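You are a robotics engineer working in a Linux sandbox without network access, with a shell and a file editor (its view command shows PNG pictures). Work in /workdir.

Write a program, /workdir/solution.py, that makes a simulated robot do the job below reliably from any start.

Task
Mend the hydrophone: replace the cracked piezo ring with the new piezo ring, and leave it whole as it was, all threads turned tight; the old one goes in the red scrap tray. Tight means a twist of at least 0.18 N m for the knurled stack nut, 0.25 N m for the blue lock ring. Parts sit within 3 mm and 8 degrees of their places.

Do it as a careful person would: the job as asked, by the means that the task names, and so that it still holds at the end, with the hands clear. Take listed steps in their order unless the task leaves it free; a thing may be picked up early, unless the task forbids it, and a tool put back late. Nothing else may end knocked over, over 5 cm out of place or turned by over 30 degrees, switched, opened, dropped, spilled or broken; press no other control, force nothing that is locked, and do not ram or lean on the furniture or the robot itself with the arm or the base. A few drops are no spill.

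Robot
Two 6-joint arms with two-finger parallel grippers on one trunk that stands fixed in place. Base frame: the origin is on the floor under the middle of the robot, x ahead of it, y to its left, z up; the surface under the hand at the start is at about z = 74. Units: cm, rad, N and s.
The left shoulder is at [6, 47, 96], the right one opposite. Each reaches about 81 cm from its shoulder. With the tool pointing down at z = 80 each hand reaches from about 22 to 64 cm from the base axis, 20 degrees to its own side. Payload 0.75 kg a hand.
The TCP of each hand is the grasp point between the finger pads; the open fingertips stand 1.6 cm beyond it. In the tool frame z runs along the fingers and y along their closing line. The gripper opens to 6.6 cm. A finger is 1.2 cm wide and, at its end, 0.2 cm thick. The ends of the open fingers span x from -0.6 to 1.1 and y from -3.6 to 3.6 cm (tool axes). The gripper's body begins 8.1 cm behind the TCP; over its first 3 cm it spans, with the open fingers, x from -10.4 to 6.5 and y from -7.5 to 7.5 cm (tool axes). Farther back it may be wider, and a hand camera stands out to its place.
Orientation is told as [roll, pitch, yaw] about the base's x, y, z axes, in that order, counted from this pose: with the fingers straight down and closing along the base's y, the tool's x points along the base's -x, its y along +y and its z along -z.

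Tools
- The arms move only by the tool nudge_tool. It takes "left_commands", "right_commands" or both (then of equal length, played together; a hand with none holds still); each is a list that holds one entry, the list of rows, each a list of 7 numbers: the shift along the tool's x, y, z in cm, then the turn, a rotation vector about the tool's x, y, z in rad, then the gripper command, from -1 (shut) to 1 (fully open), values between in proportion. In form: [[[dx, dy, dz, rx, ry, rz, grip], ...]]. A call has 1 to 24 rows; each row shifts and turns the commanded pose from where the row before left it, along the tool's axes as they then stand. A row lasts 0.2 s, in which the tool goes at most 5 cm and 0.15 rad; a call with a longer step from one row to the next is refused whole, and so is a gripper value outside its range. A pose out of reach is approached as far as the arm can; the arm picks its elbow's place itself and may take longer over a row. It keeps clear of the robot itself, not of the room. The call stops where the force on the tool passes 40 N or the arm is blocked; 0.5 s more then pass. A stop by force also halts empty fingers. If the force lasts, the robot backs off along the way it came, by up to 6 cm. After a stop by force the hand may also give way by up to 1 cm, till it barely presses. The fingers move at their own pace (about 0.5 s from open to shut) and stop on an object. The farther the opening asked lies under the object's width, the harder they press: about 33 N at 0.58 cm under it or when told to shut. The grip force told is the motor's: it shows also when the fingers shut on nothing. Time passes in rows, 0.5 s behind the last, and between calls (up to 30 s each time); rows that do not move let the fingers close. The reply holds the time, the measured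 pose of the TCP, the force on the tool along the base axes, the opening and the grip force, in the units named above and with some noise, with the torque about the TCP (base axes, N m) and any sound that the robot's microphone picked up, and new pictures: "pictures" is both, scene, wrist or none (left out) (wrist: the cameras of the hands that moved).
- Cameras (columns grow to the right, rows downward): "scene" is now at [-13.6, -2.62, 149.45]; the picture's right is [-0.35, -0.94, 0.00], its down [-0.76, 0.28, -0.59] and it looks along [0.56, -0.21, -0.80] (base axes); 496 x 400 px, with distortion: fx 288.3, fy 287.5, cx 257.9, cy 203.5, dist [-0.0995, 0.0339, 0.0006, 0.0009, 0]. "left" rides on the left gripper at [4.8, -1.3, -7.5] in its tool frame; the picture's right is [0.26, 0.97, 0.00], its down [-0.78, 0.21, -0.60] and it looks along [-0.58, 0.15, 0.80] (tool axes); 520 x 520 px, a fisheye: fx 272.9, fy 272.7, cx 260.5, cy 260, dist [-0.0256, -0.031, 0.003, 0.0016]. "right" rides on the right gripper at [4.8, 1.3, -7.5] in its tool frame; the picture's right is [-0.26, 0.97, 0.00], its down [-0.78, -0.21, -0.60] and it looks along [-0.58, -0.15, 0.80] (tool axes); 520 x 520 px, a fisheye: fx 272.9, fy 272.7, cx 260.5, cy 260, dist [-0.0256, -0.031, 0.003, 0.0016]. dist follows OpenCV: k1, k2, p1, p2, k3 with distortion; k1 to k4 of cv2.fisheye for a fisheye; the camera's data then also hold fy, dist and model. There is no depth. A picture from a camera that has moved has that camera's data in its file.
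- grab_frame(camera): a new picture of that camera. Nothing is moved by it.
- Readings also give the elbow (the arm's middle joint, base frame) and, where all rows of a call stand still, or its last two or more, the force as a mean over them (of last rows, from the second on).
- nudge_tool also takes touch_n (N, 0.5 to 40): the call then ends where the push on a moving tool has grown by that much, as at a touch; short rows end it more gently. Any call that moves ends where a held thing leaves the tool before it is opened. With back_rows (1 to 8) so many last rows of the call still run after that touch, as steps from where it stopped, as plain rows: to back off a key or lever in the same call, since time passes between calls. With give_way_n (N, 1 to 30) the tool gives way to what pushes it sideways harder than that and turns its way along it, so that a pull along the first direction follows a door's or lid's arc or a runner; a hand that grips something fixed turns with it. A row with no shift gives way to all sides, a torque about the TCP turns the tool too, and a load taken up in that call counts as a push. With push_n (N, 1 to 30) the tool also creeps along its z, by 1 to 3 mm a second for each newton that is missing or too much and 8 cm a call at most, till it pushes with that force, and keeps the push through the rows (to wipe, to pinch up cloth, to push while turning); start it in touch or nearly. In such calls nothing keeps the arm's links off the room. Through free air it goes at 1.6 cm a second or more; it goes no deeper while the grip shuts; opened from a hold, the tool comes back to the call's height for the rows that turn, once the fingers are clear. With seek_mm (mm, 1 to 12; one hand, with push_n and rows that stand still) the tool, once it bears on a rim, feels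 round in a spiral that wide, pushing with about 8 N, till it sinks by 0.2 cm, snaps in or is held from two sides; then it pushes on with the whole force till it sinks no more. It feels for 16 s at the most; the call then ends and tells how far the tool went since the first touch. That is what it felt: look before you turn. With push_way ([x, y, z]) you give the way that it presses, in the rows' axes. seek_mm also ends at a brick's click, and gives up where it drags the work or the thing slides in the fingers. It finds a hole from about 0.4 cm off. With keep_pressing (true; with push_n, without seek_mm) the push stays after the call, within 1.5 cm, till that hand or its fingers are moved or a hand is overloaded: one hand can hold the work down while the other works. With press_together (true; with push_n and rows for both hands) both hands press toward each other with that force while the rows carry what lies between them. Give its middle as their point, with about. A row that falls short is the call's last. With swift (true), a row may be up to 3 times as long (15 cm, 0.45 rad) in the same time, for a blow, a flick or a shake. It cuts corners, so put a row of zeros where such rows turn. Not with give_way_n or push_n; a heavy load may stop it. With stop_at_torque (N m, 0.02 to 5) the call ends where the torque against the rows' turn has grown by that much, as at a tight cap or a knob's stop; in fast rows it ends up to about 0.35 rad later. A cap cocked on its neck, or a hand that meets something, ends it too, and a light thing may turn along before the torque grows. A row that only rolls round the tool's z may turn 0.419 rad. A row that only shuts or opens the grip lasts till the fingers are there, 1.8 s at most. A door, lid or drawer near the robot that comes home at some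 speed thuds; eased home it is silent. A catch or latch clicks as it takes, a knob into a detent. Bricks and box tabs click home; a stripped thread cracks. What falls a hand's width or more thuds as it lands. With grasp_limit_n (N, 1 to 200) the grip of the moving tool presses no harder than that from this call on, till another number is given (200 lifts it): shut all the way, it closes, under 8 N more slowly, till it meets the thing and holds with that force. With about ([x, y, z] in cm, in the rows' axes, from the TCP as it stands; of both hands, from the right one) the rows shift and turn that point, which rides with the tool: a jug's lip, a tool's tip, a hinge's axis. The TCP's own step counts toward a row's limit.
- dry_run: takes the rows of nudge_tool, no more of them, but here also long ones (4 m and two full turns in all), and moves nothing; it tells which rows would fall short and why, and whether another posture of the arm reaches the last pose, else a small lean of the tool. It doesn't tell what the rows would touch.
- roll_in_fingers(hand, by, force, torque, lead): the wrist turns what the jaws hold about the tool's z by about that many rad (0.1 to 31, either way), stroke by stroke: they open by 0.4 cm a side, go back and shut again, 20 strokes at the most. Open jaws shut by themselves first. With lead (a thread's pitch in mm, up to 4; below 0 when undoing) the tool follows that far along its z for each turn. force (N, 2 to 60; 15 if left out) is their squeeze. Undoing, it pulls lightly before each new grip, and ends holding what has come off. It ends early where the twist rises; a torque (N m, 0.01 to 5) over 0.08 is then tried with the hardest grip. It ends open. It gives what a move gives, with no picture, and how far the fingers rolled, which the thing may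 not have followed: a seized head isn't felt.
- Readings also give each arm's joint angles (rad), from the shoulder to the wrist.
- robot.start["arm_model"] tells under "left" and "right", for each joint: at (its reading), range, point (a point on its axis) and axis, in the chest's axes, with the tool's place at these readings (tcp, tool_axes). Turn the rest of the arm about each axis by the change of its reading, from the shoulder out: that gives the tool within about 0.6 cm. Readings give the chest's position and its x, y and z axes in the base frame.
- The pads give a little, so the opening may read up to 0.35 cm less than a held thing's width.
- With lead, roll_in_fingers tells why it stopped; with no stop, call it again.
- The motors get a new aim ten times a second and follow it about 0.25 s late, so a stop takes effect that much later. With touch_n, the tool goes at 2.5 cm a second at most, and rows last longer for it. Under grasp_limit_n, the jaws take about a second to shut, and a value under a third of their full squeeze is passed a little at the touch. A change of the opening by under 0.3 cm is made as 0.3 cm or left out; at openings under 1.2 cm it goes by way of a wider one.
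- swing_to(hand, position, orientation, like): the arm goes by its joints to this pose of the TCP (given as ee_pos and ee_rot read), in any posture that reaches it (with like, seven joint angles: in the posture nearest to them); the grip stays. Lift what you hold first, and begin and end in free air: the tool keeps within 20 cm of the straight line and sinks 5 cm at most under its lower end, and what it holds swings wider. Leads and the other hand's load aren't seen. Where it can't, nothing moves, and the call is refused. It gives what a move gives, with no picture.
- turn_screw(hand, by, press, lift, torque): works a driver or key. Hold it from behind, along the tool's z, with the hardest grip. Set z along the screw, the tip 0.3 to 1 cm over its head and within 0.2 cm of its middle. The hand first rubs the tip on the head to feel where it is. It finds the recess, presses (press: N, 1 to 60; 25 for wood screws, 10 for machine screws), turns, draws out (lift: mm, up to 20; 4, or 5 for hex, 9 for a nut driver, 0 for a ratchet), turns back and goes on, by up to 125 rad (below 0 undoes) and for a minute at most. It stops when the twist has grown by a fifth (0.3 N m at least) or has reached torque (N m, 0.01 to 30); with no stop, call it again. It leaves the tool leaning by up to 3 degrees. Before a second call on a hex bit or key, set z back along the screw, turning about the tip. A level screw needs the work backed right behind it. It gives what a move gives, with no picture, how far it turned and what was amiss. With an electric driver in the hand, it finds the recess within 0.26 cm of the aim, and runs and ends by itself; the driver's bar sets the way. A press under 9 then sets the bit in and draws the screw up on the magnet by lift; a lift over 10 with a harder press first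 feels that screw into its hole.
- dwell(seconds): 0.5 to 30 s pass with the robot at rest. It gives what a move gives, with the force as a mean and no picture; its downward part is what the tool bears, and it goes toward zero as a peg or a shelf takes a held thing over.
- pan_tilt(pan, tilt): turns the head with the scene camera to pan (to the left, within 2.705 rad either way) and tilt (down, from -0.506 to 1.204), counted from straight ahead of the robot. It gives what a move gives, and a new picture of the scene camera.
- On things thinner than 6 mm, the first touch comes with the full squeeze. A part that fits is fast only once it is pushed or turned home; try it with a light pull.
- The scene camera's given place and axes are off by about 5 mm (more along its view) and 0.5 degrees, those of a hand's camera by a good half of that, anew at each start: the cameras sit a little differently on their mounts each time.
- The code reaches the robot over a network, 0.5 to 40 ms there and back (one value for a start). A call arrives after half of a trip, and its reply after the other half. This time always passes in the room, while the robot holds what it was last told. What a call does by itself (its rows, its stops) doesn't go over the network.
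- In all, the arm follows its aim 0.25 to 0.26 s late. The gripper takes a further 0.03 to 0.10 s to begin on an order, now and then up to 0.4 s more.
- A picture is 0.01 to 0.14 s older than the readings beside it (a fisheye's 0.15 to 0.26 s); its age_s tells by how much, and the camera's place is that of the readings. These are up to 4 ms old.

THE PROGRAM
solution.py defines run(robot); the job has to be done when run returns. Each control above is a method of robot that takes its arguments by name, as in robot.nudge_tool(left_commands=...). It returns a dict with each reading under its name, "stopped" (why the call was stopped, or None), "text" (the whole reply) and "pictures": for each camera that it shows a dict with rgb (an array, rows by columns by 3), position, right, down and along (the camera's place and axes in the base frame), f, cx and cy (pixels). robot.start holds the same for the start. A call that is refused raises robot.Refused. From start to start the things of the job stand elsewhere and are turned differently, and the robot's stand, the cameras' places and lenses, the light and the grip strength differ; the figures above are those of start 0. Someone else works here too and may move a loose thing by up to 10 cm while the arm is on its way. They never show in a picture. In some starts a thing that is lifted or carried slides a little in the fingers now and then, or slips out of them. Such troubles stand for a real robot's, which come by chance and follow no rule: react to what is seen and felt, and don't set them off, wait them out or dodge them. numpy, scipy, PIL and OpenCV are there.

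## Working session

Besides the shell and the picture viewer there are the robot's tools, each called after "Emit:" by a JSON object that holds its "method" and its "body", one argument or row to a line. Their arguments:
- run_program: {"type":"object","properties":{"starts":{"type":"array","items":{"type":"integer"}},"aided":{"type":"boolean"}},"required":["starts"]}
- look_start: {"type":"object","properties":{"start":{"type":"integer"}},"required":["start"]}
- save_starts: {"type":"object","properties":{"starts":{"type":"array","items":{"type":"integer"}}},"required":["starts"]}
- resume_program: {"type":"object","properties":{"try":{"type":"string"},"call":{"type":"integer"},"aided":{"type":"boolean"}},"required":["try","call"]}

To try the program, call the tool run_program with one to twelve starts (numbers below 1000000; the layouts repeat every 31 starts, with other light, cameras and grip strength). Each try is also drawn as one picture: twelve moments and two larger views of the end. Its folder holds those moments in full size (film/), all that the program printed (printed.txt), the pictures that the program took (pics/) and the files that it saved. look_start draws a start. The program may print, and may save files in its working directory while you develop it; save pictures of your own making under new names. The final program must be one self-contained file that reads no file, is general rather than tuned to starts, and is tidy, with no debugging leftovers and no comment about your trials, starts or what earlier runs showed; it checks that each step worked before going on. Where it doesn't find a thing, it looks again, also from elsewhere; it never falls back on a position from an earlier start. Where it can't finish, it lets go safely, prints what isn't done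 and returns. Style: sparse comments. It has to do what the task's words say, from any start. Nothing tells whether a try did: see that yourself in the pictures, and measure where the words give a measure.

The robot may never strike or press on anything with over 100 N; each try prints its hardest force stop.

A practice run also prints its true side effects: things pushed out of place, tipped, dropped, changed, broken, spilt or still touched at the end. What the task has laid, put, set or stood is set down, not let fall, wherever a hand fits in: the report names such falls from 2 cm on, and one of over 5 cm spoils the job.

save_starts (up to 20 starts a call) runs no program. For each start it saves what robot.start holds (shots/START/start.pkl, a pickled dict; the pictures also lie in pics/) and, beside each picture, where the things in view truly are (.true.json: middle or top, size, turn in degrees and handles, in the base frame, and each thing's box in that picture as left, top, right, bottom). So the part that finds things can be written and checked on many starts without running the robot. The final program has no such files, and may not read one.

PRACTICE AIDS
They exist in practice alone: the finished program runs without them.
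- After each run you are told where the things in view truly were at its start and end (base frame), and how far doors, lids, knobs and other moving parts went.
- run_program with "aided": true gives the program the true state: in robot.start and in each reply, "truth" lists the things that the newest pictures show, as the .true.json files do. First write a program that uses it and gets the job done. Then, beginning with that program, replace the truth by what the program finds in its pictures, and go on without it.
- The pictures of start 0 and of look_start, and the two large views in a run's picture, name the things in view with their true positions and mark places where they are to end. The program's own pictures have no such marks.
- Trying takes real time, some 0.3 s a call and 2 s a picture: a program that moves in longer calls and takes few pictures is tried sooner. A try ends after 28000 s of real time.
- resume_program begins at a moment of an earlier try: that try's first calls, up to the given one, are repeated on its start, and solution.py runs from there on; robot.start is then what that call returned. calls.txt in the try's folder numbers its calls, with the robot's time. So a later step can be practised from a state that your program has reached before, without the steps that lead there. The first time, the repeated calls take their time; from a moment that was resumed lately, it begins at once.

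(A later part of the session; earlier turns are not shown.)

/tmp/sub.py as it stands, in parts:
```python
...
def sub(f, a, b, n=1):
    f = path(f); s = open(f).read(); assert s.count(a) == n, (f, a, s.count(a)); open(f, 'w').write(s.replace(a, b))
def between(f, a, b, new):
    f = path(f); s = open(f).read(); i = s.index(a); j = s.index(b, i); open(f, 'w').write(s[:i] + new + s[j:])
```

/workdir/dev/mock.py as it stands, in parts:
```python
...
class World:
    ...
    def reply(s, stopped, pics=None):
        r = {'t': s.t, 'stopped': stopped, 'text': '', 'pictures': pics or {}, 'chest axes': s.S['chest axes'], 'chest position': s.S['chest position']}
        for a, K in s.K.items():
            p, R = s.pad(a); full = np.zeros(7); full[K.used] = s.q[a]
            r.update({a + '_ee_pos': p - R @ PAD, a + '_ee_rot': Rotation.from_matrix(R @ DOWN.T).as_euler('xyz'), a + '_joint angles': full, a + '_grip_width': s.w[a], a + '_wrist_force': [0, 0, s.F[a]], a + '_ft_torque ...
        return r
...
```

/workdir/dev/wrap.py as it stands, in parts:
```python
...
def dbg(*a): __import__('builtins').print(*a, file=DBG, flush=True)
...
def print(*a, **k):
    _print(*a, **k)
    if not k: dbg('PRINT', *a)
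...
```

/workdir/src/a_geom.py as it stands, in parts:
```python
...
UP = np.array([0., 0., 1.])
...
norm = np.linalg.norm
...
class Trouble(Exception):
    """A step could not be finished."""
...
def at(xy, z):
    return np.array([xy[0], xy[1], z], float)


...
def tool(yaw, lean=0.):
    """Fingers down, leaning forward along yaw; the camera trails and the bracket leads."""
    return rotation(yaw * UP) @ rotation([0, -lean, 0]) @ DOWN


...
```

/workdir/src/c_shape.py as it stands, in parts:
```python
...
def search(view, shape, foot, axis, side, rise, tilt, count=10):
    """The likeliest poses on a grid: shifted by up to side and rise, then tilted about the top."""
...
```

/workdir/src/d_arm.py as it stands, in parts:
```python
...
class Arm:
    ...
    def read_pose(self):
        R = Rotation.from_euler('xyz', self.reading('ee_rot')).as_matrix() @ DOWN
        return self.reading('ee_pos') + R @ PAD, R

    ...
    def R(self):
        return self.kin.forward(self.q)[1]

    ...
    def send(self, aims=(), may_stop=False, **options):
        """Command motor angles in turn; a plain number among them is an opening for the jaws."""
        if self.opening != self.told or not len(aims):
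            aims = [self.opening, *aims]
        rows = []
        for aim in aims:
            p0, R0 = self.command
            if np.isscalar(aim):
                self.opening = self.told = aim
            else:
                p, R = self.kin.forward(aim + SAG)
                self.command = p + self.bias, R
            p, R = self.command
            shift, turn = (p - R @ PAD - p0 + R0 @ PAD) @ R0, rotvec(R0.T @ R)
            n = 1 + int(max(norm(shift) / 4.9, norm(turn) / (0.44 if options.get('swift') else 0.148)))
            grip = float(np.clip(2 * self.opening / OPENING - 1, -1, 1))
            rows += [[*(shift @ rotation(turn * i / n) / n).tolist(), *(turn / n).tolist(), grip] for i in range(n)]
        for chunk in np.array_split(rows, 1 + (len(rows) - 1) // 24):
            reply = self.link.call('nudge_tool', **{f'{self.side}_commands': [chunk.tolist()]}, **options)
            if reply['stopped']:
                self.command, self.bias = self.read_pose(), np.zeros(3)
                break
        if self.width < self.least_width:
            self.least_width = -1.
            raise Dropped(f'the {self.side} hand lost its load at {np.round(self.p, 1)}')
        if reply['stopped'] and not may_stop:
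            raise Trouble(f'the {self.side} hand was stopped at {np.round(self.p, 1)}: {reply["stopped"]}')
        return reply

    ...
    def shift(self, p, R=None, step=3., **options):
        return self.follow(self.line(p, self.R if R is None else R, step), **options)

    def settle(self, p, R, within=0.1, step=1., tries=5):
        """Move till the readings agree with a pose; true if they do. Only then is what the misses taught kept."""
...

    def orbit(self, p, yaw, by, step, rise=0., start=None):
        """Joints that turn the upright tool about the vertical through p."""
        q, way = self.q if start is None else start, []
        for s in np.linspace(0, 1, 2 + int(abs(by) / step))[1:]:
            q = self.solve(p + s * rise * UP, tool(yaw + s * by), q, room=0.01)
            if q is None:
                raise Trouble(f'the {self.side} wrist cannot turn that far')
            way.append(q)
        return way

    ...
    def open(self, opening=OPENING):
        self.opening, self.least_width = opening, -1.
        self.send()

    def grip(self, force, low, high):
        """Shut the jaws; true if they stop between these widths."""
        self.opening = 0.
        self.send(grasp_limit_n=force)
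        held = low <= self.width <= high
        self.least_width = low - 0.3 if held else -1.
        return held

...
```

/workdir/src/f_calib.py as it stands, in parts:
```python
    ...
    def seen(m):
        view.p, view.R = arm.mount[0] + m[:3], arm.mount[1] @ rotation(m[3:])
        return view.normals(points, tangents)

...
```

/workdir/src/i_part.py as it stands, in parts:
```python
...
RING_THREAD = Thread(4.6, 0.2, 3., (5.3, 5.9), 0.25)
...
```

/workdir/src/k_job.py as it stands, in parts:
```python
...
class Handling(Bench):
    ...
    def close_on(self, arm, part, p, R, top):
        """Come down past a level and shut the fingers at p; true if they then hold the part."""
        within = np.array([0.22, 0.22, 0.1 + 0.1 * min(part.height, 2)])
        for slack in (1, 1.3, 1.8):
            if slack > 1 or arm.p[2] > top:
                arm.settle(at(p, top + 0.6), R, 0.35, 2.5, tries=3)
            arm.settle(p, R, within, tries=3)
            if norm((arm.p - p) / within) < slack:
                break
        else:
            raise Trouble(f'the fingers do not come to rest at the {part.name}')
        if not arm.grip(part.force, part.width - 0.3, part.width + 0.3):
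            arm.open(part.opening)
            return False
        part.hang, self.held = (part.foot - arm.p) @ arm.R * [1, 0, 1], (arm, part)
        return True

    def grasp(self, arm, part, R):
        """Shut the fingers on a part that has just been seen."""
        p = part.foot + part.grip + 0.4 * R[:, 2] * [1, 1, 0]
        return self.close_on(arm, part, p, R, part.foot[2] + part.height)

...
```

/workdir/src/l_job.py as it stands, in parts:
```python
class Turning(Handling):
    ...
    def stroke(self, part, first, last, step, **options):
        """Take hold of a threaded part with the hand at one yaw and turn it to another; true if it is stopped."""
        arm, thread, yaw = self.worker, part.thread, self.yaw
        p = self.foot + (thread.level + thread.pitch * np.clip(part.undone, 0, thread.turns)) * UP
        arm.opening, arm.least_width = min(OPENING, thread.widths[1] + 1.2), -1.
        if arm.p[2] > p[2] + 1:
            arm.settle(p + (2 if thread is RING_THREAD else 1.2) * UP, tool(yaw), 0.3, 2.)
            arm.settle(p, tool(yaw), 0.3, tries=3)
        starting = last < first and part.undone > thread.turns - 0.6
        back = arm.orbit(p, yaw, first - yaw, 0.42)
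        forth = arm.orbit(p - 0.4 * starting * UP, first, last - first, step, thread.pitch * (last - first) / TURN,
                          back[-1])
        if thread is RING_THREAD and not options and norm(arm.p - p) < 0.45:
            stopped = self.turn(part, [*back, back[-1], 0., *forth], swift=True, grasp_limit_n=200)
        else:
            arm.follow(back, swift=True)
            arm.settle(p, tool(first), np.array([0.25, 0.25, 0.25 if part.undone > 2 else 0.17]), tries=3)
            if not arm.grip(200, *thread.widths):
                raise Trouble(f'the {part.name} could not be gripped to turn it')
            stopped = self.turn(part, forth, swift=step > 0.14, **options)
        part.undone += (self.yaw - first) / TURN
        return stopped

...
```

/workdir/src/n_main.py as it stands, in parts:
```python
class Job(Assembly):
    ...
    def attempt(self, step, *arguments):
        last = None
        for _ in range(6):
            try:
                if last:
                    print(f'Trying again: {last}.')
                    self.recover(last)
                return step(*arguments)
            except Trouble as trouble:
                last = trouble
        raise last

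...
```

```bash
cd /workdir; python3 - <<'E'
import glob,re,numpy as np
S={'body':[],'ring':[],'nut':[]}
for f in sorted(glob.glob('runs/04*/dbg.txt')+glob.glob('runs/039*/dbg.txt')):
    L=open(f).read().split('\n')
    for i,l in enumerate(L[:-1]):
        m=re.match(r'\s+(grip|GRIP FAILED) #(\d+) .* w ([\d.]+)',l)
        if not m or 'settle' not in L[i-1]: continue
        w=float(m[3]); turn='turn #' in L[i+1]
        off=np.array(re.search(r'\[([^\]]*)\]',L[i-1])[1].split(),float)
        k='nut' if turn and w<3 else 'ring' if turn else 'body' if w>4.6 else None
        if k: S[k].append((np.linalg.norm(off),f[5:16],m[2],off.tolist()))
    # first descents
for k,v in S.items():
    v.sort(reverse=True); print(k,len(v)); [print('  ',x) for x in v[:6]]
# all False settles with big misses
n=0
for f in sorted(glob.glob('runs/04*/dbg.txt')):
    L=open(f).read().split('\n')
    for i,l in enumerate(L[:-2]):
        if 'settle' in l and 'False' in l:
            off=np.array(re.search(r'\[([^\]]*)\]',l)[1].split(),float)
            if np.linalg.norm(off)>0.45: print(f[5:16],l.strip()[:50],'|',L[i+1].strip()[:40],'|',L[i+2].strip()[:40])
E
sed -n 17,52p src/k_job.py
```

```text
body 198
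   (np.float64(0.7175653280364095), '041_start37', '606', [0.35, -0.18, 0.6])
   (np.float64(0.36905284174491865), '040_start16', '25', [-0.29, -0.11, -0.2])
   (np.float64(0.3391164991562634), '040_start16', '51', [-0.21, -0.15, -0.22])
   (np.float64(0.29748949561287036), '039_start17', '46', [0.2, -0.22, -0.01])
   (np.float64(0.2942787793912432), '042_start49', '23', [-0.24, -0.13, -0.11])
   (np.float64(0.291547594742265), '039_start16', '150', [-0.0, -0.03, -0.29])
ring 517
   (np.float64(0.3963584236521283), '039_start11', '420', [-0.11, 0.19, -0.33])
   (np.float64(0.25337718918639857), '041_start37', '507', [-0.16, -0.05, -0.19])
   (np.float64(0.24738633753705963), '039_start2/', '108', [0.06, -0.0, -0.24])
   (np.float64(0.24454038521274965), '041_start1/', '467', [0.06, 0.11, 0.21])
   (np.float64(0.24454038521274965), '039_start11', '392', [0.06, -0.11, 0.21])
   (np.float64(0.24433583445741233), '041_start35', '597', [-0.22, -0.08, 0.07])
nut 486
   (np.float64(0.3865229618017538), '040_start19', '163', [-0.17, -0.23, -0.26])
   (np.float64(0.32310988842807026), '042_start39', '168', [-0.02, 0.04, -0.32])
   (np.float64(0.2707397274136177), '040_start18', '359', [-0.03, -0.18, -0.2])
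   (np.float64(0.2563201123595259), '042_start35', '199', [-0.09, -0.24, -0.0])
   (np.float64(0.25099800796022265), '041_start41', '506', [0.23, -0.01, 0.1])
   (np.float64(0.25079872407968906), '042_start49', '183', [0.04, 0.18, 0.17])
040_start14 settle #304 False [-0.21 -0.11 -0.58] bias [ 0.17  | WIGGLE #305 off [-0.13 -0.2   0.03] F [7 | turn #306 u 6.00 yaw -1.57 False [38.09 
040_start42 settle #212 False [ 0.16 -0.26  0.36] bias [-0.11  | settle #213 True [ 0.09 -0.11  0.09] bia | settle #216 True [ 0.01 -0.01  0.03] bia
040_start42 settle #424 False [ 0.03  0.1  -0.44] bias [ 0.24  | shift #425 to [36.48  2.04 92.2 ] off [  | shift #426 to [36.48  2.04 91.33] off [0
041_start34 settle #561 False [0.47 0.4  0.71] bias [0.18 0.03 | settle #563 True [-0.02  0.2  -0.01] bia | settle #566 False [0.04 0.09 0.25] bias 
041_start37 settle #605 False [ 0.35 -0.18  0.6 ] bias [-0.03  | grip #606 l [35.34 -1.63 79.2 ] yaw -54  | == back done #611 t=1148 real 2695 calls
041_start38 settle #201 False [0.42 0.11 0.27] bias [-0.19 -0. | Traceback (most recent call last): | File "solution.py", line 2180, in steps
041_start40 settle #315 False [0.48 0.22 0.26] bias [0.05 0.52 | settle #316 True [0.12 0.13 0.23] bias [ | settle #317 True [0.03 0.11 0.07] bias [
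041_start8/ settle #368 False [-0.2  -0.17 -0.37] bias [ 0.13  | shift #369 to [45.23 -9.95 84.84] off [- | shift #370 to [45.23 -9.95 83.92] off [-
042_start37 settle #299 False [-0.1  -0.32 -0.4 ] bias [-0.06  | settle #300 True [ 0.07  0.03 -0.12] bia | settle #301 True [-0.09 -0.11 -0.13] bia
042_start37 settle #544 False [0.08 0.6  0.66] bias [ 0.06  0. | settle #548 False [-2.02  1.63  0.14] bi | GRIP FAILED #549 r [33.87  0.61 79.6 ] y
042_start37 settle #548 False [-2.02  1.63  0.14] bias [ 0.06  | GRIP FAILED #549 r [33.87  0.61 79.6 ] y | PRINT Trying again: the yellow cage coul
042_start37 settle #661 False [ 0.15 -0.15  0.44] bias [ 0.03  | PRINT Trying again: the fingers do not c | tray Tray(middle=array([51.12, 12.75, 74
042_start37 settle #673 False [ 0.13 -0.2   0.45] bias [ 0.03  | settle #676 False [0.08 0.01 0.33] bias  | settle #678 True [0.08 0.02 0.14] bias [
042_start37 settle #681 False [ 0.09 -0.17  0.49] bias [ 0.01  | settle #682 True [0.   0.01 0.23] bias [ | settle #685 False [ 0.08 -0.32  0.75] bi
042_start37 settle #685 False [ 0.08 -0.32  0.75] bias [ 0.01  | PRINT Trying again: the fingers do not c | tray Tray(middle=array([51.12, 12.75, 74
042_start39 settle #530 False [0.27 0.27 0.25] bias [-0.26  0. | settle #531 True [0.16 0.15 0.  ] bias [ | settle #534 False [0.1  0.3  0.26] bias 
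042_start43 settle #71 False [0.19 0.13 0.54] bias [-0.02  0.0 | settle #72 True [ 0.02 -0.    0.  ] bias | settle #74 True [-0.04 -0.1   0.2 ] bias
    def take_body(self, arm, R):
        """Take the hydrophone by its lock ring or its bare body; gives the way from its foot to the fingertips."""
        whole = self.stack and self.stack[-1].shape is CAGE
        level, widths = (RING_THREAD.level, RING_THREAD.widths) if whole else (3.5, BODY_WIDTHS)
        arm.opening = OPENING
        self.go(arm, self.foot + (WHOLE.top + 3.5) * UP, R)
        self.see_hydrophone(arm.look())
        p = self.foot + level * UP + 0.3 * R[:, 2] * [1, 1, 0]
        arm.settle(p + 8.5 * UP, R, 0.4)
        arm.shift(p + 1.5 * UP, R, 2.)
        arm.settle(p, R, 0.3, tries=3)
        if not arm.grip(200, *widths):
            raise Trouble('the hydrophone could not be gripped')
        return p - self.foot

    def let_body_go(self, arm, hold):
        self.foot = at(arm.p - hold, TABLE)
        arm.relax()
        arm.open()
        self.rise(arm)

    def drag(self, arm, route):
        blocks = surroundings(self.mat, max(p[0] for p in route) + 5)
        points = [at(p, TABLE + RING_THREAD.level) for p in route]
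        choices = [tool(arm.facing(route[1]) + swing, lean) for lean in LEANS for swing in rad([0, 20, -20, 40, -40])]
        R = next((R for R in choices if clearance(*hand_balls(points, R, OPENING), blocks).min() > 0.5
                  and all(arm.reaches(p, R, CRUISE + 1.5) for p in points)), None)
        if R is None:
            raise Trouble('the hydrophone is out of reach')
        hold = self.take_body(arm, R)
        way = arm.line(route[1] + hold, R, 0.6)
        arm.follow(way + arm.line(route[2] + hold, R, 0.6, way[-1]))
        self.let_body_go(arm, hold)

    def swivel(self, by):
        arm, yaw = self.worker, self.worker.facing(self.foot) - by / 2
```

```bash
cd /workdir; cat /tmp/sub.py; grep -n "text\|stopped" dev/mock.py | head -20; cat dev/mm.sh dev/mk.sh; python3 - <<'E'
exec(open('/tmp/sub.py').read())
sub('d_arm', """            if reply['stopped']:
                self.command, self.bias = self.read_pose(), np.zeros(3)
                break
""", """            stop = 'out of reach' if 'out of reach' in reply['text'] else reply['stopped']
            if stop:
                self.command, self.bias = self.read_pose(), np.zeros(3)
                break
""")
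sub('d_arm', """        if reply['stopped'] and not may_stop:
            raise Trouble(f'the {self.side} hand was stopped at {np.round(self.p, 1)}: {reply["stopped"]}')
""", """        if stop and not may_stop:
            raise Trouble(f'the {self.side} hand was stopped at {np.round(self.p, 1)}: {stop}')
""")
sub('d_arm', """    def orbit(self""", """    def land(self, p, R, top, within):
        \"\"\"Bring the open fingers down past a level to p, afresh from above if they catch on something.\"\"\"
        for slack in (1, 1.3, 1.8):
            if slack > 1:
                self.shift(at(self.p, top + 1.4), R)
            if self.p[2] > top:
                self.settle(at(p, top + 0.6), R, 0.35, 2.5, tries=3)
            self.settle(p, R, within, tries=3)
            if norm((self.p - p) / within) < slack:
                return
        raise Trouble(f'the {self.side} fingers do not come to rest at {np.round(p, 1)}')

    def orbit(self""")
between('k_job', """        within = np.array([0.22, 0.22, 0.1 + 0.1 * min(part.height, 2)])""", """        if not arm.grip(part.force""", """        arm.land(p, R, top, np.array([0.22, 0.22, 0.1 + 0.1 * min(part.height, 2)]))
""")
sub('k_job', """        arm.shift(p + 1.5 * UP, R, 2.)
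        arm.settle(p, R, 0.3, tries=3)
""", """        arm.land(p, R, p[2] + 0.9, 0.3)
""")
sub('k_job', '''"""Shut the fingers on a part that has just been seen."""
        p = part.foot + part.grip + 0.4 * R[:, 2] * [1, 1, 0]''', '''"""Shut the fingers on a part that has just been seen. Leaning ones reach further and stay higher."""
        p = part.foot + part.grip + 0.4 * at(R[:, 2], norm(R[:2, 2]))''')
sub('l_job', """            arm.settle(p + (2 if thread is RING_THREAD else 1.2) * UP, tool(yaw), 0.3, 2.)
            arm.settle(p, tool(yaw), 0.3, tries=3)
""", """            arm.land(p, tool(yaw), p[2] + 0.9, 0.3)
""")
sub('l_job', "if not arm.grip(200, *thread.widths):", "if norm(arm.p - p) > 0.7 or not arm.grip(200, *thread.widths):")
sub('n_main', """            except Trouble as trouble:
                last = trouble""", """            except (Trouble, ValueError, cv2.error) as trouble:
                last = trouble""")
E
grep -n "def close_on" -A 10 src/k_job.py
```

```text
def path(f): return '/workdir/' + f if '/' in f else '/workdir/src/' + f + '.py'
def sub(f, a, b, n=1):
    f = path(f); s = open(f).read(); assert s.count(a) == n, (f, a, s.count(a)); open(f, 'w').write(s.replace(a, b))
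def between(f, a, b, new):
    f = path(f); s = open(f).read(); i = s.index(a); j = s.index(b, i); open(f, 'w').write(s[:i] + new + s[j:])
23:    def reply(s, stopped, pics=None):
24:        r = {'t': s.t, 'stopped': stopped, 'text': '', 'pictures': pics or {}, 'chest axes': s.S['chest axes'], 'chest position': s.S['chest position']}
68:        (key, (rows,)), = k.items(); a = key.split('_')[0]; o = 'left' if a == 'right' else 'right'; stopped = None; s.n += 1; t0 = s.t
81:                if th.u < 0: s.T[a] = .1 - th.u * TURN * 2; stopped = 'torque' if stop_at_torque and dyaw < 0 else None
107:                if x not in s.stack and x.foot[2] > 77 and s.rng.random() < s.drops: s.release(a, True); s.w[a] = 0.; stopped = 'left the tool'
113:            if stopped: s.cmd[a] = p - R @ PAD, R; break
115:        return s.reply(stopped, {a: s.S['pictures'][a]} if pictures else None)
#!/bin/bash
# mm.sh from to [drops] [moves]
cd /workdir/dev; export OMP_NUM_THREADS=1 OPENBLAS_NUM_THREADS=1
(timeout 560 python mock.py "range($1,$2,2)" $3 $4 > /tmp/m1.txt & timeout 560 python mock.py "range($1+1,$2,2)" $3 $4 > /tmp/m2.txt; wait); cat /tmp/m1.txt /tmp/m2.txt | cut -c1-${W:-330}
#!/bin/bash
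cd /workdir; if [ -n "$1" ]; then cat src/*.py dev/wrap.py dev/$1.py > solution.py; else cat src/*.py > solution.py; fi; python -c "exec(open('/workdir/solution.py').read().replace(\"open('dbg.txt', 'w')\",'None'))" && wc -l solution.py
148:    def close_on(self, arm, part, p, R, top):
149-        """Come down past a level and shut the fingers at p; true if they then hold the part."""
150-        arm.land(p, R, top, np.array([0.22, 0.22, 0.1 + 0.1 * min(part.height, 2)]))
151-        if not arm.grip(part.force, part.width - 0.3, part.width + 0.3):
152-            arm.open(part.opening)
153-            return False
154-        part.hang, self.held = (part.foot - arm.p) @ arm.R * [1, 0, 1], (arm, part)
155-        return True
156-
157-    def grasp(self, arm, part, R):
158-        """Shut the fingers on a part that has just been seen. Leaning ones reach further and stay higher."""
```

```bash
cd /workdir; W=200 dev/mm.sh 0 20 0.003 0.01; awk 'length>120{print FILENAME": "FNR}' src/*.py
```

```text
0 OK  t=904 n=580 cpu 16 back 0.0 {} TA: the right hand lost its load at [36.  -8.  86.3]. TA: the right hand lost its load at [ 38.1 -15.4  88.8]. TA: the right hand lost its load at [35.8 -8.  85.1]
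2 OK  t=810 n=512 cpu 10 back 0.0 {} TA: the right hand lost its load at [36.4 -5.8 88.9].
4 OK  t=877 n=572 cpu 12 back 0.1 {'hands': (0.32, 330, '')} TA: the right hand lost its load at [ 33.7 -27.2  89.1]. TA: the right hand lost its load at [31.5 -2.9 88.8]. TA: the right hand lost its 
6 OK  t=869 n=562 cpu 13 back 0.0 {'parts': (-3.5, 192, 'take_off>park>lay>shift'), 'load': (-0.68, 192, 'take_off>park>lay>shift')} TA: the right hand lost its load at [35.  -1.  87.2]. TA: the right
8 OK  t=801 n=502 cpu 9 back 0.0 {}
10 OK  t=924 n=594 cpu 11 back 0.0 {'load': (0.02, 472, '')} TA: the right hand lost its load at [36.4 -4.9 87. ]. TA: the right hand lost its load at [ 39.2 -11.6  95. ]. TA: the right hand lost its 
12 OK  t=757 n=486 cpu 9 back 0.0 {'room': (-0.07, 65, '')}
14 OK  t=769 n=490 cpu 9 back 0.0 {} TA: the right hand lost its load at [37.6 -3.7 88.9].
16 OK  t=849 n=526 cpu 12 back 0.0 {} TA: the right hand lost its load at [41.  -6.  86.6].
18 OK  t=841 n=536 cpu 10 back 0.0 {'load': (0.02, 259, '')} TA: the right hand lost its load at [ 41.7 -27.   88.8]. TA: the right hand lost its load at [ 46.4 -27.6  88.9]. TA: the right hand lost i
1 OK  t=756 n=470 cpu 10 back 0.0 {} TA: the right hand lost its load at [45.1 -9.1 87.9].
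3 OK  t=741 n=475 cpu 9 back 0.0 {'room': (-2.45, 74, 'pick>grasp>close_on>land>settle')} TA: the right hand lost its load at [ 41.  -12.   83.8]. TA: the right hand lost its load at [ 53.3 -17.   95.
5 OK  t=726 n=455 cpu 9 back 0.0 {} TA: the right hand lost its load at [ 41.  -17.3  83.6].
7 OK  t=705 n=440 cpu 9 back 0.0 {}
9 OK  t=753 n=471 cpu 10 back 0.1 {'parts': (0.04, 146, ''), 'load': (-0.02, 341, '')}
11 OK  t=666 n=420 cpu 8 back 0.0 {'room': (-1.35, 390, 'clear_away>scrap>carry>lay>shift'), 'hands': (-0.5, 315, 'put_on>tighten>stroke>land>settle')}
13 OK  t=677 n=432 cpu 8 back 0.0 {} TA: the right hand lost its load at [ 40.  -13.   88.9]. TA: the right hand lost its load at [ 41.  -24.8  81. ].
15 OK  t=659 n=421 cpu 8 back 0.1 {'parts': (-3.95, 171, 'take_off>park>lay>shift'), 'room': (-0.1, 207, ''), 'load': (-0.13, 170, '')}
17 OK  t=815 n=519 cpu 10 back 0.0 {} TA: the right hand lost its load at [32.3 -2.5 89. ]. TA: the right hand lost its load at [ 37.  -14.   83.8].
19 OK  t=766 n=477 cpu 9 back 0.0 {} TA: the right hand lost its load at [ 37.  -14.   83.8].
```

```bash
cd /workdir; cat src/b_view.py src/c_shape.py src/e_find.py
```

```text
# A finger's corners, and the lines along which it stands out against what lies behind it, for a shut gripper.
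FINGER_HULL = np.array([(1.05, 0, 1.6), (-0.1, 0, 1.6), (1.05, 0.25, 1.6), (2.6, 0, -4.4), (2.6, 1.8, -4.4),
                        (-1.5, 0, -6.5), (-1.5, 2.5, -6.5), (3.5, 0.1, -5.2), (3.5, 3.5, -5.2), (3.0, 0.1, -6.8),
                        (3.0, 3.5, -6.8)]) - PAD
FINGER_LINES = np.array([[(0.925, 0.33, 1.37), (1.533, 1.61, -1.62)], [(0.15, 0, 1.6), (0.635, 0, 1.6)],
                         [(-1.41, 0.36, -2.08), (-0.17, 0.02, 1.37)]]) - PAD


class View:
    """A picture with its lens and its pose in the base frame."""

    def __init__(self, picture):
        self.rgb = picture['rgb']
        self.image = cv2.GaussianBlur(self.rgb.astype(np.float32), (0, 0), 0.7)
        self.p = np.array(picture['position'], float)
        axes = np.array([picture['right'], picture['down'], picture['along']], float).T
        self.R = Rotation.from_matrix(axes).as_matrix()
        self.f = np.array([picture['f'], picture.get('fy', picture['f'])])
        self.c = np.array([picture['cx'], picture['cy']])
        self.k = np.array(picture['dist'], float)
        self.fisheye = picture.get('model') == 'fisheye'
        self.hand = None

    def pixels(self, X):
        k = self.k
        if self.fisheye:
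            r = np.hypot(X[..., 0], X[..., 1]) + 1e-12
            t = np.arctan2(r, X[..., 2])
            s = np.minimum(t * t, 1.5)
            d = t * (1 + s * (k[0] + s * (k[1] + s * (k[2] + s * k[3]))))
            return X[..., :2] * (d / r)[..., None] * self.f + self.c
        depth = np.maximum(X[..., 2], 1e-3)
        x, y = X[..., 0] / depth, X[..., 1] / depth
        s = np.minimum(x * x + y * y, 2.)
        g = 1 + s * (k[0] + s * (k[1] + s * k[4]))
        return np.stack([x * g + 2 * k[2] * x * y + k[3] * (s + 2 * x * x),
                         y * g + k[2] * (s + 2 * y * y) + 2 * k[3] * x * y], -1) * self.f + self.c

    def project(self, X):
        return self.pixels((np.asarray(X, float) - self.p) @ self.R)

    def sample(self, image, uv):
        uv = np.asarray(uv, np.float32)
        flat = uv.reshape(-1, 2)
        n = len(flat)
        flat = np.vstack([flat, np.zeros((-n % 256 + 256, 2), np.float32)]).reshape(-1, 256, 2)
        out = cv2.remap(image, flat, None, cv2.INTER_LINEAR, borderMode=cv2.BORDER_REPLICATE)
        return out.reshape(-1, *image.shape[2:])[:n].reshape(*uv.shape[:-1], *image.shape[2:])

    def sees(self, X, margin=0.12):
        """Which points lie in the picture and clear of the camera's own fingers."""
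        uv = self.project(X)
        size = np.array(self.rgb.shape[1::-1])
        seen = ((uv > 3) & (uv < size - 4)).all(-1)
        if self.fisheye:
            seen &= norm(uv - self.c, axis=-1) < 0.52 * size[0]
        if self.hand is None:
            return seen
        p, R, width = self.hand
        eye, local = (self.p - p) @ R, (X - p) @ R
        for side in (-1, 1):
            corners = np.array([[x + margin * sx, side * (width / 2 + y + margin * sy), z + margin]
                                for x, y, z in FINGER_HULL for sx in (-1, 1) for sy in (-1, 1)])
            mask = np.zeros(self.rgb.shape[:2], np.uint8)
            cv2.fillConvexPoly(mask, cv2.convexHull(self.project(corners @ R.T + p).astype(np.int32)), 1)
            beyond = np.maximum(side * local[..., 1], side * eye[1]) > width / 2 - margin
            seen &= ~(beyond & (self.sample(mask, uv) > 0))
        return seen

    def normals(self, X, tangents):
        uv = self.project(X)
        t = unit(self.project(X + 0.01 * tangents) - uv)
        return uv, np.stack([t[:, 1], -t[:, 0]], -1)

    def edges(self, uv, normal, reach, colour=None):
        """Offset and strength of the best edge along each normal; colour asks for one kind of step."""
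        t = np.arange(-reach - 1, reach + 1.01, 0.5)
        line = uv[:, None] + t[None, :, None] * normal[:, None]
        along = np.stack([-normal[:, 1], normal[:, 0]], -1)[:, None]
        profile = sum(self.sample(self.image, line + s * along) for s in (-1, 0, 1)) / 3
        step = profile[:, 2:] - profile[:, :-2]
        g = norm(step, axis=-1) if colour is None else step @ colour
        t = t[2:-2]
        a, b, c = g[:, :-2], g[:, 1:-1], g[:, 2:]
        merit = np.where((b >= a) & (b >= c) & (b > 0), np.sqrt(np.abs(b)) / (1 + (t / reach) ** 2), 0)
        i, k = np.arange(len(uv)), merit.argmax(1)
        a, b, c = a[i, k], b[i, k], c[i, k]
        fine = np.clip(0.5 * (a - c) / np.minimum(a - 2 * b + c, -1e-6), -1, 1)
        return t[k] + 0.5 * fine, np.where(merit[i, k] > 0, b, 0)

    def rays(self, uv):
        m = (np.asarray(uv, float) - self.c) / self.f
        X = np.concatenate([m, np.ones_like(m[..., :1])], -1)
        if self.fisheye:
            d = np.hypot(m[..., 0], m[..., 1]) + 1e-12
            t = d
            for _ in range(10):
                t = np.minimum(d / np.polyval([*self.k[::-1], 1], np.minimum(t * t, 1.5)), 1.5)
            X[..., :2] *= (np.tan(t) / d)[..., None]
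        else:
            for _ in range(10):
                X[..., :2] += m - (self.pixels(X) - self.c) / self.f
        return unit(X) @ self.R.T

    def on_level(self, uv, z):
        ray = self.rays(uv)
        return self.p + ray * ((z - self.p[2]) / np.minimum(ray[..., 2], -1e-3))[..., None]


# A turned shape, heights from its foot: solids (radius, bore, bottom, top), rims (radius, height) and
# sides (radius, bottom, top).
Shape = namedtuple('Shape', 'solids rims sides top')
Fit = namedtuple('Fit', 'foot axis score')


def unhidden(shape, points, eye):
    """Which points the shape does not hide from the eye, all in the shape's own frame."""
    seen, ray = np.ones(len(points), bool), eye - points
    rise = np.where(np.abs(ray[:, 2]) < 1e-6, 1e-6, ray[:, 2])
    nearest = -(points[:, :2] * ray[:, :2]).sum(1) / ((ray[:, :2] ** 2).sum(1) + 1e-9)
    for r, bore, z0, z1 in shape.solids:
        ends = (np.array([[z0 + 0.02], [z1 - 0.02]]) - points[:, 2]) / rise
        enter, leave = np.maximum(ends.min(0), 0), np.minimum(ends.max(0), 1)
        first, closest, last = (norm(points[:, :2] + s[:, None] * ray[:, :2], axis=1)
                                for s in (enter, np.clip(nearest, enter, leave), leave))
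        seen &= (leave <= enter) | (closest > r - 0.01) | (np.maximum(first, last) < bore)
    return seen


def outline(shape, foot, axis, view):
    """Points and tangents of the edges that the view can see, in the shape's own frame."""
    Q = upright(axis)
    eye = (view.p - foot) @ Q
    points, tangents = [], []
    for r, z in shape.rims:
        a = np.linspace(0, 2 * np.pi, int(14 + 18 * r), endpoint=False)
        points.append(np.c_[r * np.cos(a), r * np.sin(a), np.full(len(a), z)])
        tangents.append(np.c_[-np.sin(a), np.cos(a), 0 * a])
    for r, z0, z1 in shape.sides:
        if gap(eye, (0, 0)) > 1.1 * r:
            z = np.linspace(z0, z1, int(4 + 3 * (z1 - z0)))[1:-1]
            for s in (-1, 1):
                a = bearing(eye) + s * np.arccos(r / gap(eye, (0, 0)))
                points.append(r * heading(a) + z[:, None] * UP)
                tangents.append(np.tile(s * UP, (len(z), 1)))
    points, tangents = np.vstack(points), np.vstack(tangents)
    seen = view.sees(points @ Q.T + foot) & unhidden(shape, points, eye)
    return points[seen], tangents[seen]


def edge_scorer(view, blur):
    """A function that tells how well sets of points lie on edges of the right direction."""
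    smooth = cv2.GaussianBlur(view.image, (0, 0), blur)
    gx, gy = cv2.Sobel(smooth, cv2.CV_32F, 1, 0, scale=0.125), cv2.Sobel(smooth, cv2.CV_32F, 0, 1, scale=0.125)
    tensor = np.dstack([(gx * gx).sum(2), (gx * gy).sum(2), (gy * gy).sum(2)])

    def score(points, normal):
        J, (nx, ny) = view.sample(tensor, view.project(points)), normal.T
        across = np.maximum(J[..., 0] * nx * nx + 2 * J[..., 1] * nx * ny + J[..., 2] * ny * ny, 0)
        total = J[..., 0] + J[..., 2] + 1e-6
        return ((across / total) ** 8 * np.sqrt(total) / (np.sqrt(total) + 12 / blur)).mean(-1)
    return score


def search(view, shape, foot, axis, side, rise, tilt, count=10):
    """The likeliest poses on a grid: shifted by up to side and rise, then tilted about the top."""
    own, tangents = outline(shape, foot, axis, view)
    high = np.flatnonzero(own[:, 2] > (shape.top - 2 if tilt else -1))
    if len(high) < 12:
        return []
    points, top = own @ upright(axis).T, foot + shape.top * axis
    normal = view.normals(points + foot, tangents @ upright(axis).T)[1]
    pixel = norm(top - view.p) / view.f[0]
    step = max(1.2 * pixel, side / 36)
    span = np.arange(-np.ceil(side / step), np.ceil(side / step) + 1) * step
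    ray = (top - view.p) / max(view.p[2] - top[2], 0.3 * norm(top - view.p))
    depths = np.linspace(-rise, rise, 1 + 2 * int(np.ceil(rise / 0.4)))
    shifts = np.stack(np.meshgrid(span, span, [0.], indexing='ij'), -1) + depths[:, None] * ray
    high, score = high[::1 + len(high) // 70], edge_scorer(view, 0.5 * step / pixel)
    merit = np.array([score(points[high] + foot + row[..., None, :], normal[high]) for row in shifts])
    merit -= 0.02 * (norm(shifts[..., :2], axis=-1) / side) ** 2
    peaks = merit == maximum_filter(merit, 3)
    span = np.linspace(-tilt, tilt, 1 + 2 * int(tilt / 0.015))
    axes = unit(axis + np.array([[x, y, 0] for x in span for y in span]))
    leaning = np.array([(own - shape.top * UP) @ upright(axis).T for axis in axes])
    poses = []
    for shift in shifts[peaks][np.argsort(-merit[peaks])[:count]]:
        axis = axes[np.argmax(score(leaning + top + shift, normal))]
        poses.append((top + shift - shape.top * axis, axis))
    return poses


def refine(view, shape, foot, axis, spread, tilt):
    """Pull a pose onto the edges; spread (x, y, z) and tilt say how far it may be off."""
    middle = foot + shape.top * axis
    sigma = np.r_[spread, tilt, tilt] + 1e-5
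    x, score = np.zeros(5), 0.

    def pose(x):
        a = unit(axis + [x[3], x[4], 0])
        return middle + x[:3] - shape.top * a, a

    for reach in (2, 2, 1.5, 1.5):
        f, a = pose(x)
        points, tangents = outline(shape, f, a, view)
        if len(points) < 12:
            return Fit(f, a, 0.)
        Q = upright(a)
        uv, normal = view.normals(points @ Q.T + f, tangents @ Q.T)
        offset, strength = view.edges(uv, normal, reach)
        moved = [pose(x + d) for d in 1e-4 * np.eye(5)]
        J = np.array([((view.project(points @ upright(a).T + f) - uv) * normal).sum(1) for f, a in moved]).T / 1e-4
        step = np.zeros(5)
        for _ in range(5):
            w = strength ** 2 / (strength ** 2 + 60) / (1 + ((J @ step - offset) / (0.3 * reach)) ** 2)
            step = np.linalg.solve(J.T * w @ J + np.diag(sigma ** -2), J.T @ (w * offset) - x / sigma ** 2)
        x = x + step
        score = np.mean(np.exp(-((J @ step - offset) / 0.7) ** 2) * strength ** 2 / (strength ** 2 + 20))
    in_sight = len(points) / sum(14 + 18 * r for r, _ in shape.rims)
    return Fit(*pose(x), score * min(1, in_sight / 0.3))


def locate(view, shape, foot, side, rise=0.4, tilt=0.):
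    """The best fit of a shape that stands about upright near foot, or None. Hops shake it off neighbouring edges."""
    def best(poses):
        fits = [refine(view, shape, *pose, [0.5, 0.5, 0.1 + rise / 2], 0.02 + tilt / 2) for pose in poses]
        return max(fits, key=lambda fit: fit.score, default=Fit(foot, UP, 0.))

    fit = best(search(view, shape, foot, UP, side, rise, tilt))
    for _ in range(4):
        ray = fit.foot + shape.top * fit.axis - view.p
        hops = [0.011 * norm(ray) * heading(a) + s * min(0.05 * norm(ray), rise) * unit(ray)
                for a in np.arange(6) * np.pi / 3 for s in (-1, 0, 1)]
        other = best([(fit.foot + hop, fit.axis) for hop in hops])
        if other.score < fit.score + 0.01:
            break
        fit = other
    return fit if fit.score > 0.35 else None


def stands_out(view, shape, fit):
    """True if a shape on its side differs in colour from what is round it, as a mere edge or corner does not."""
    along, across = (shape.top / 2 + 1.2) * fit.axis, (shape.solids[0][0] + 0.7) * np.cross(UP, fit.axis)
    points = fit.foot + shape.top / 2 * fit.axis + np.mgrid[-1:2, -1:2].reshape(2, -1).T @ np.array([along, across])
    colour = np.log(view.sample(view.image, view.project(points)) + 10)
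    return view.sees(points).all() and np.sort(norm(colour - colour[4], axis=1))[2] > 0.15


def locate_toppled(view, shape, place, side):
    """The best fit of a shape that lies on its side near a place, or None."""
    middle, fits = at(place, TABLE + shape.solids[0][0]), []
    for axis in map(heading, np.arange(24) * TURN / 24):
        poses = search(view, shape, middle - shape.top / 2 * axis, axis, side, 0., 0., 2)
        fits += [refine(view, shape, *pose, [0.5, 0.5, 0.2], 0.15) for pose in poses]
    fit = max(fits, key=lambda fit: fit.score, default=None)
    return fit if fit and fit.score > 0.5 and stands_out(view, shape, fit) else None


def standing(view, shape, fit, level, doubt=1.):
    """The foot of a fitted shape, slid along the line of sight to a known level unless that is further than doubt."""
    top = fit.foot + shape.top * fit.axis
    if abs(fit.foot[2] - level) < doubt:
        top = view.on_level(view.project(top), level + shape.top)
    return top - shape.top * UP


WHOLE = Shape([(2.6, 0, 0, 4.2), (2.83, 0, 4.2, 5.6), (2.1, 0, 5.6, 10.7), (1.75, 0, 10.7, 11.5),
               (2.117, 1.9, 10.7, 12.6)],
              [(2.117, 12.6), (1.898, 12.6), (1.75, 11.5), (2.83, 5.6), (2.83, 4.2)],
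              [(2.117, 10.7, 12.6), (2.83, 4.2, 5.6)], 12.6)
GLAND_LEVEL = 2.1
TRAY_HALF, TRAY_FLOOR, TRAY_HEIGHT = (5.5, 4.25), 0.4, 2.4
CELL = 0.25
BENCH = np.stack(np.mgrid[20:78:CELL, -56:46:CELL], -1)
Mat = namedtuple('Mat', 'front right left')
Tray = namedtuple('Tray', 'middle angle')


def from_above(view, z):
    """Log colours of the bench as the view shows it at a level, and the cells that it does see."""
    X = np.dstack([BENCH, np.full(BENCH.shape[:2], z)])
    return np.log(view.sample(view.image, view.project(X)) + 10), view.sees(X)


def mat_mask(colour, seen):
    r, g, b = np.moveaxis(colour, -1, 0)
    middle = seen & (b - r > 0.15) & (np.abs(BENCH - (42, -8)) < (12, 18)).all(-1)
    return (b - r > 0.3 * np.median(np.r_[(b - r)[middle], 0.5])) & (b - g > -0.02)


def find_mat(view):
    mask = mat_mask(*from_above(view, TABLE))
    x, y = BENCH[:, 0, 0], BENCH[0, :, 1]
    across = cv2.medianBlur((mask[(x > 31) & (x < 54)].mean(0) > 0.2).astype(np.uint8)[None], 13)[0]
    right, left = y[(across == 0) & (y < -8)].max(initial=y[0]), y[(across == 0) & (y > -8)].min(initial=y[-1])
    along = mask[:, (y > right) & (y < left)].mean(1)
    return Mat(x[(along < 0.4) & (x < 36)].max(initial=x[0]), right, left) if left - right > 30 else None


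def over_mat(mat, xy, margin):
    return (xy[..., 0] > mat.front + margin) & (xy[..., 1] > mat.right + margin) & (xy[..., 1] < mat.left - margin)


def largest_patch(mask, bridge):
    """Cells of the largest patch, with gaps of up to bridge closed."""
    joined = cv2.dilate(mask.astype(np.uint8), np.ones((int(bridge / CELL) | 1,) * 2, np.uint8))
    labels = cv2.connectedComponents(joined)[1] * mask
    return BENCH[labels == 1 + np.bincount(labels.ravel(), minlength=2)[1:].argmax()]


def find_cage(view, mat):
    """The hydrophone's foot, roughly, from the yellow of its cage."""
    colour, seen = from_above(view, TABLE + 10)
    r, g, b = np.moveaxis(colour, -1, 0)
    hue = (r - g > -0.12) & (r + b - 2 * g < -0.1) & (b < cv2.blur(b, (49, 49)) - 0.3)
    yellow = (g - b) * (hue & seen & over_mat(mat, BENCH, -3) & (BENCH[..., 0] < 64))
    cells = largest_patch(yellow > max(0.15, np.sort(yellow, None)[-60] / 3), 1.3)
    return at(cells.mean(0), TABLE) if len(cells) * CELL ** 2 > 3 else None


def find_tray(view, mat):
    colour, seen = from_above(view, TABLE + TRAY_HEIGHT / 2)
    r, g, b = np.moveaxis(colour, -1, 0)
    cells = largest_patch(seen & over_mat(mat, BENCH, -3.5) & (r - g > 0.15) & (r + b - 2 * g > 0.2), 0.8)
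    if len(cells) < 100:
        return None
    corners = cv2.boxPoints(cv2.minAreaRect(cells.astype(np.float32)))
    short, long = sorted(np.diff(corners[:3], axis=0), key=norm)
    return Tray(at(corners.mean(0), TABLE), bearing(long)) if 7.5 < norm(short) and 10 < norm(long) < 15 else None


def find_strays(view, mat, known, white, radius=2.4, beyond=0.):
    """Things within a radius that the known blocks do not account for, on or beyond the mat, the plainest first."""
    colour, seen = from_above(view, TABLE + 0.8)
    on_mat, inner = mat_mask(colour, seen), cv2.blur(colour, (5, 5))
    steps = np.round(radius / CELL * np.array([heading(a)[:2] for a in np.arange(12) * np.pi / 6])).astype(int)
    around = np.array([np.roll(colour, s, (0, 1)) for s in steps])
    merit = np.sort(inner.min(-1) - around.min(-1) if white else norm(around - inner, axis=-1), 0)[1]
    merit = cv2.GaussianBlur(np.maximum(merit, 0), (0, 0), 1.5)
    if beyond:
        seen &= over_mat(Mat(mat.front, mat.right - beyond, mat.left + beyond), BENCH, 0)
    else:
        seen &= over_mat(mat, BENCH, -3) & (np.sum([np.roll(on_mat, s, (0, 1)) for s in steps], 0) > 1)
    merit *= seen & (BENCH[..., 0] < 72)
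    peaks = (merit > (0.06 if white else 0.15)) & (merit == cv2.dilate(merit, np.ones((13, 13), np.uint8)))
    places = [at(xy, TABLE) for xy in BENCH[peaks][np.argsort(-merit[peaks])]]
    return [p for p in places if clearance(np.linspace(p + 0.8 * UP, view.p, 120), 0, known) > 0.5]


def marking(view, top):
    """What tells a disc from the others on its top face, or None if that looks plain."""
    X = top + np.array([[r * heading(a) for a in np.arange(72) * TURN / 72] for r in (0.6, 0.75, 0.9, 1.05)])
    colour = np.log(view.sample(view.image, view.project(X)) + 10)
    (r, g, b), light = np.median(colour, (0, 1)), colour.mean(-1)
    line = np.median((np.minimum(np.roll(light, 4, 1), np.roll(light, -4, 1)) - light).max(1))
    return 'green' if g - r > 0.22 and g - b > 0.1 else 'brass' if g - b > 0.42 else 'cracks' if line > 0.2 else None


def find_gland(views, foot):
    """The way that the black cable gland points, or None."""
    angles = np.arange(180) * np.pi / 90
    X = foot + GLAND_LEVEL * UP + np.array([[r * heading(a) for r in (3.3, 3.6, 3.9)] for a in angles])
    merit, count = np.zeros(180), np.zeros(180)
    for view in views:
        seen = (view.sees(X) & unhidden(WHOLE, (X - foot).reshape(-1, 3), view.p - foot).reshape(180, 3)).all(1)
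        colour = np.log(view.sample(view.image, view.project(X)) + 10).mean(1)
        light = colour.max(1) + 2 * np.ptp(colour, axis=1)  # a shadow may be as dark, but keeps its hue
        seen = seen & np.roll(seen, 8) & np.roll(seen, -8)
        merit += seen * (np.minimum(np.roll(light, 8), np.roll(light, -8)) - light)
        count += seen
    merit = np.convolve(np.tile(merit / np.maximum(count, 1), 3), np.hanning(11) / 5, 'same')[180:360]
    return angles[merit.argmax()] if merit.max() > 0.3 else None
```

```bash
cd /workdir; dev/mk.sh g4; cp -r src old/src_1045
```

```text
2211 solution.py
```

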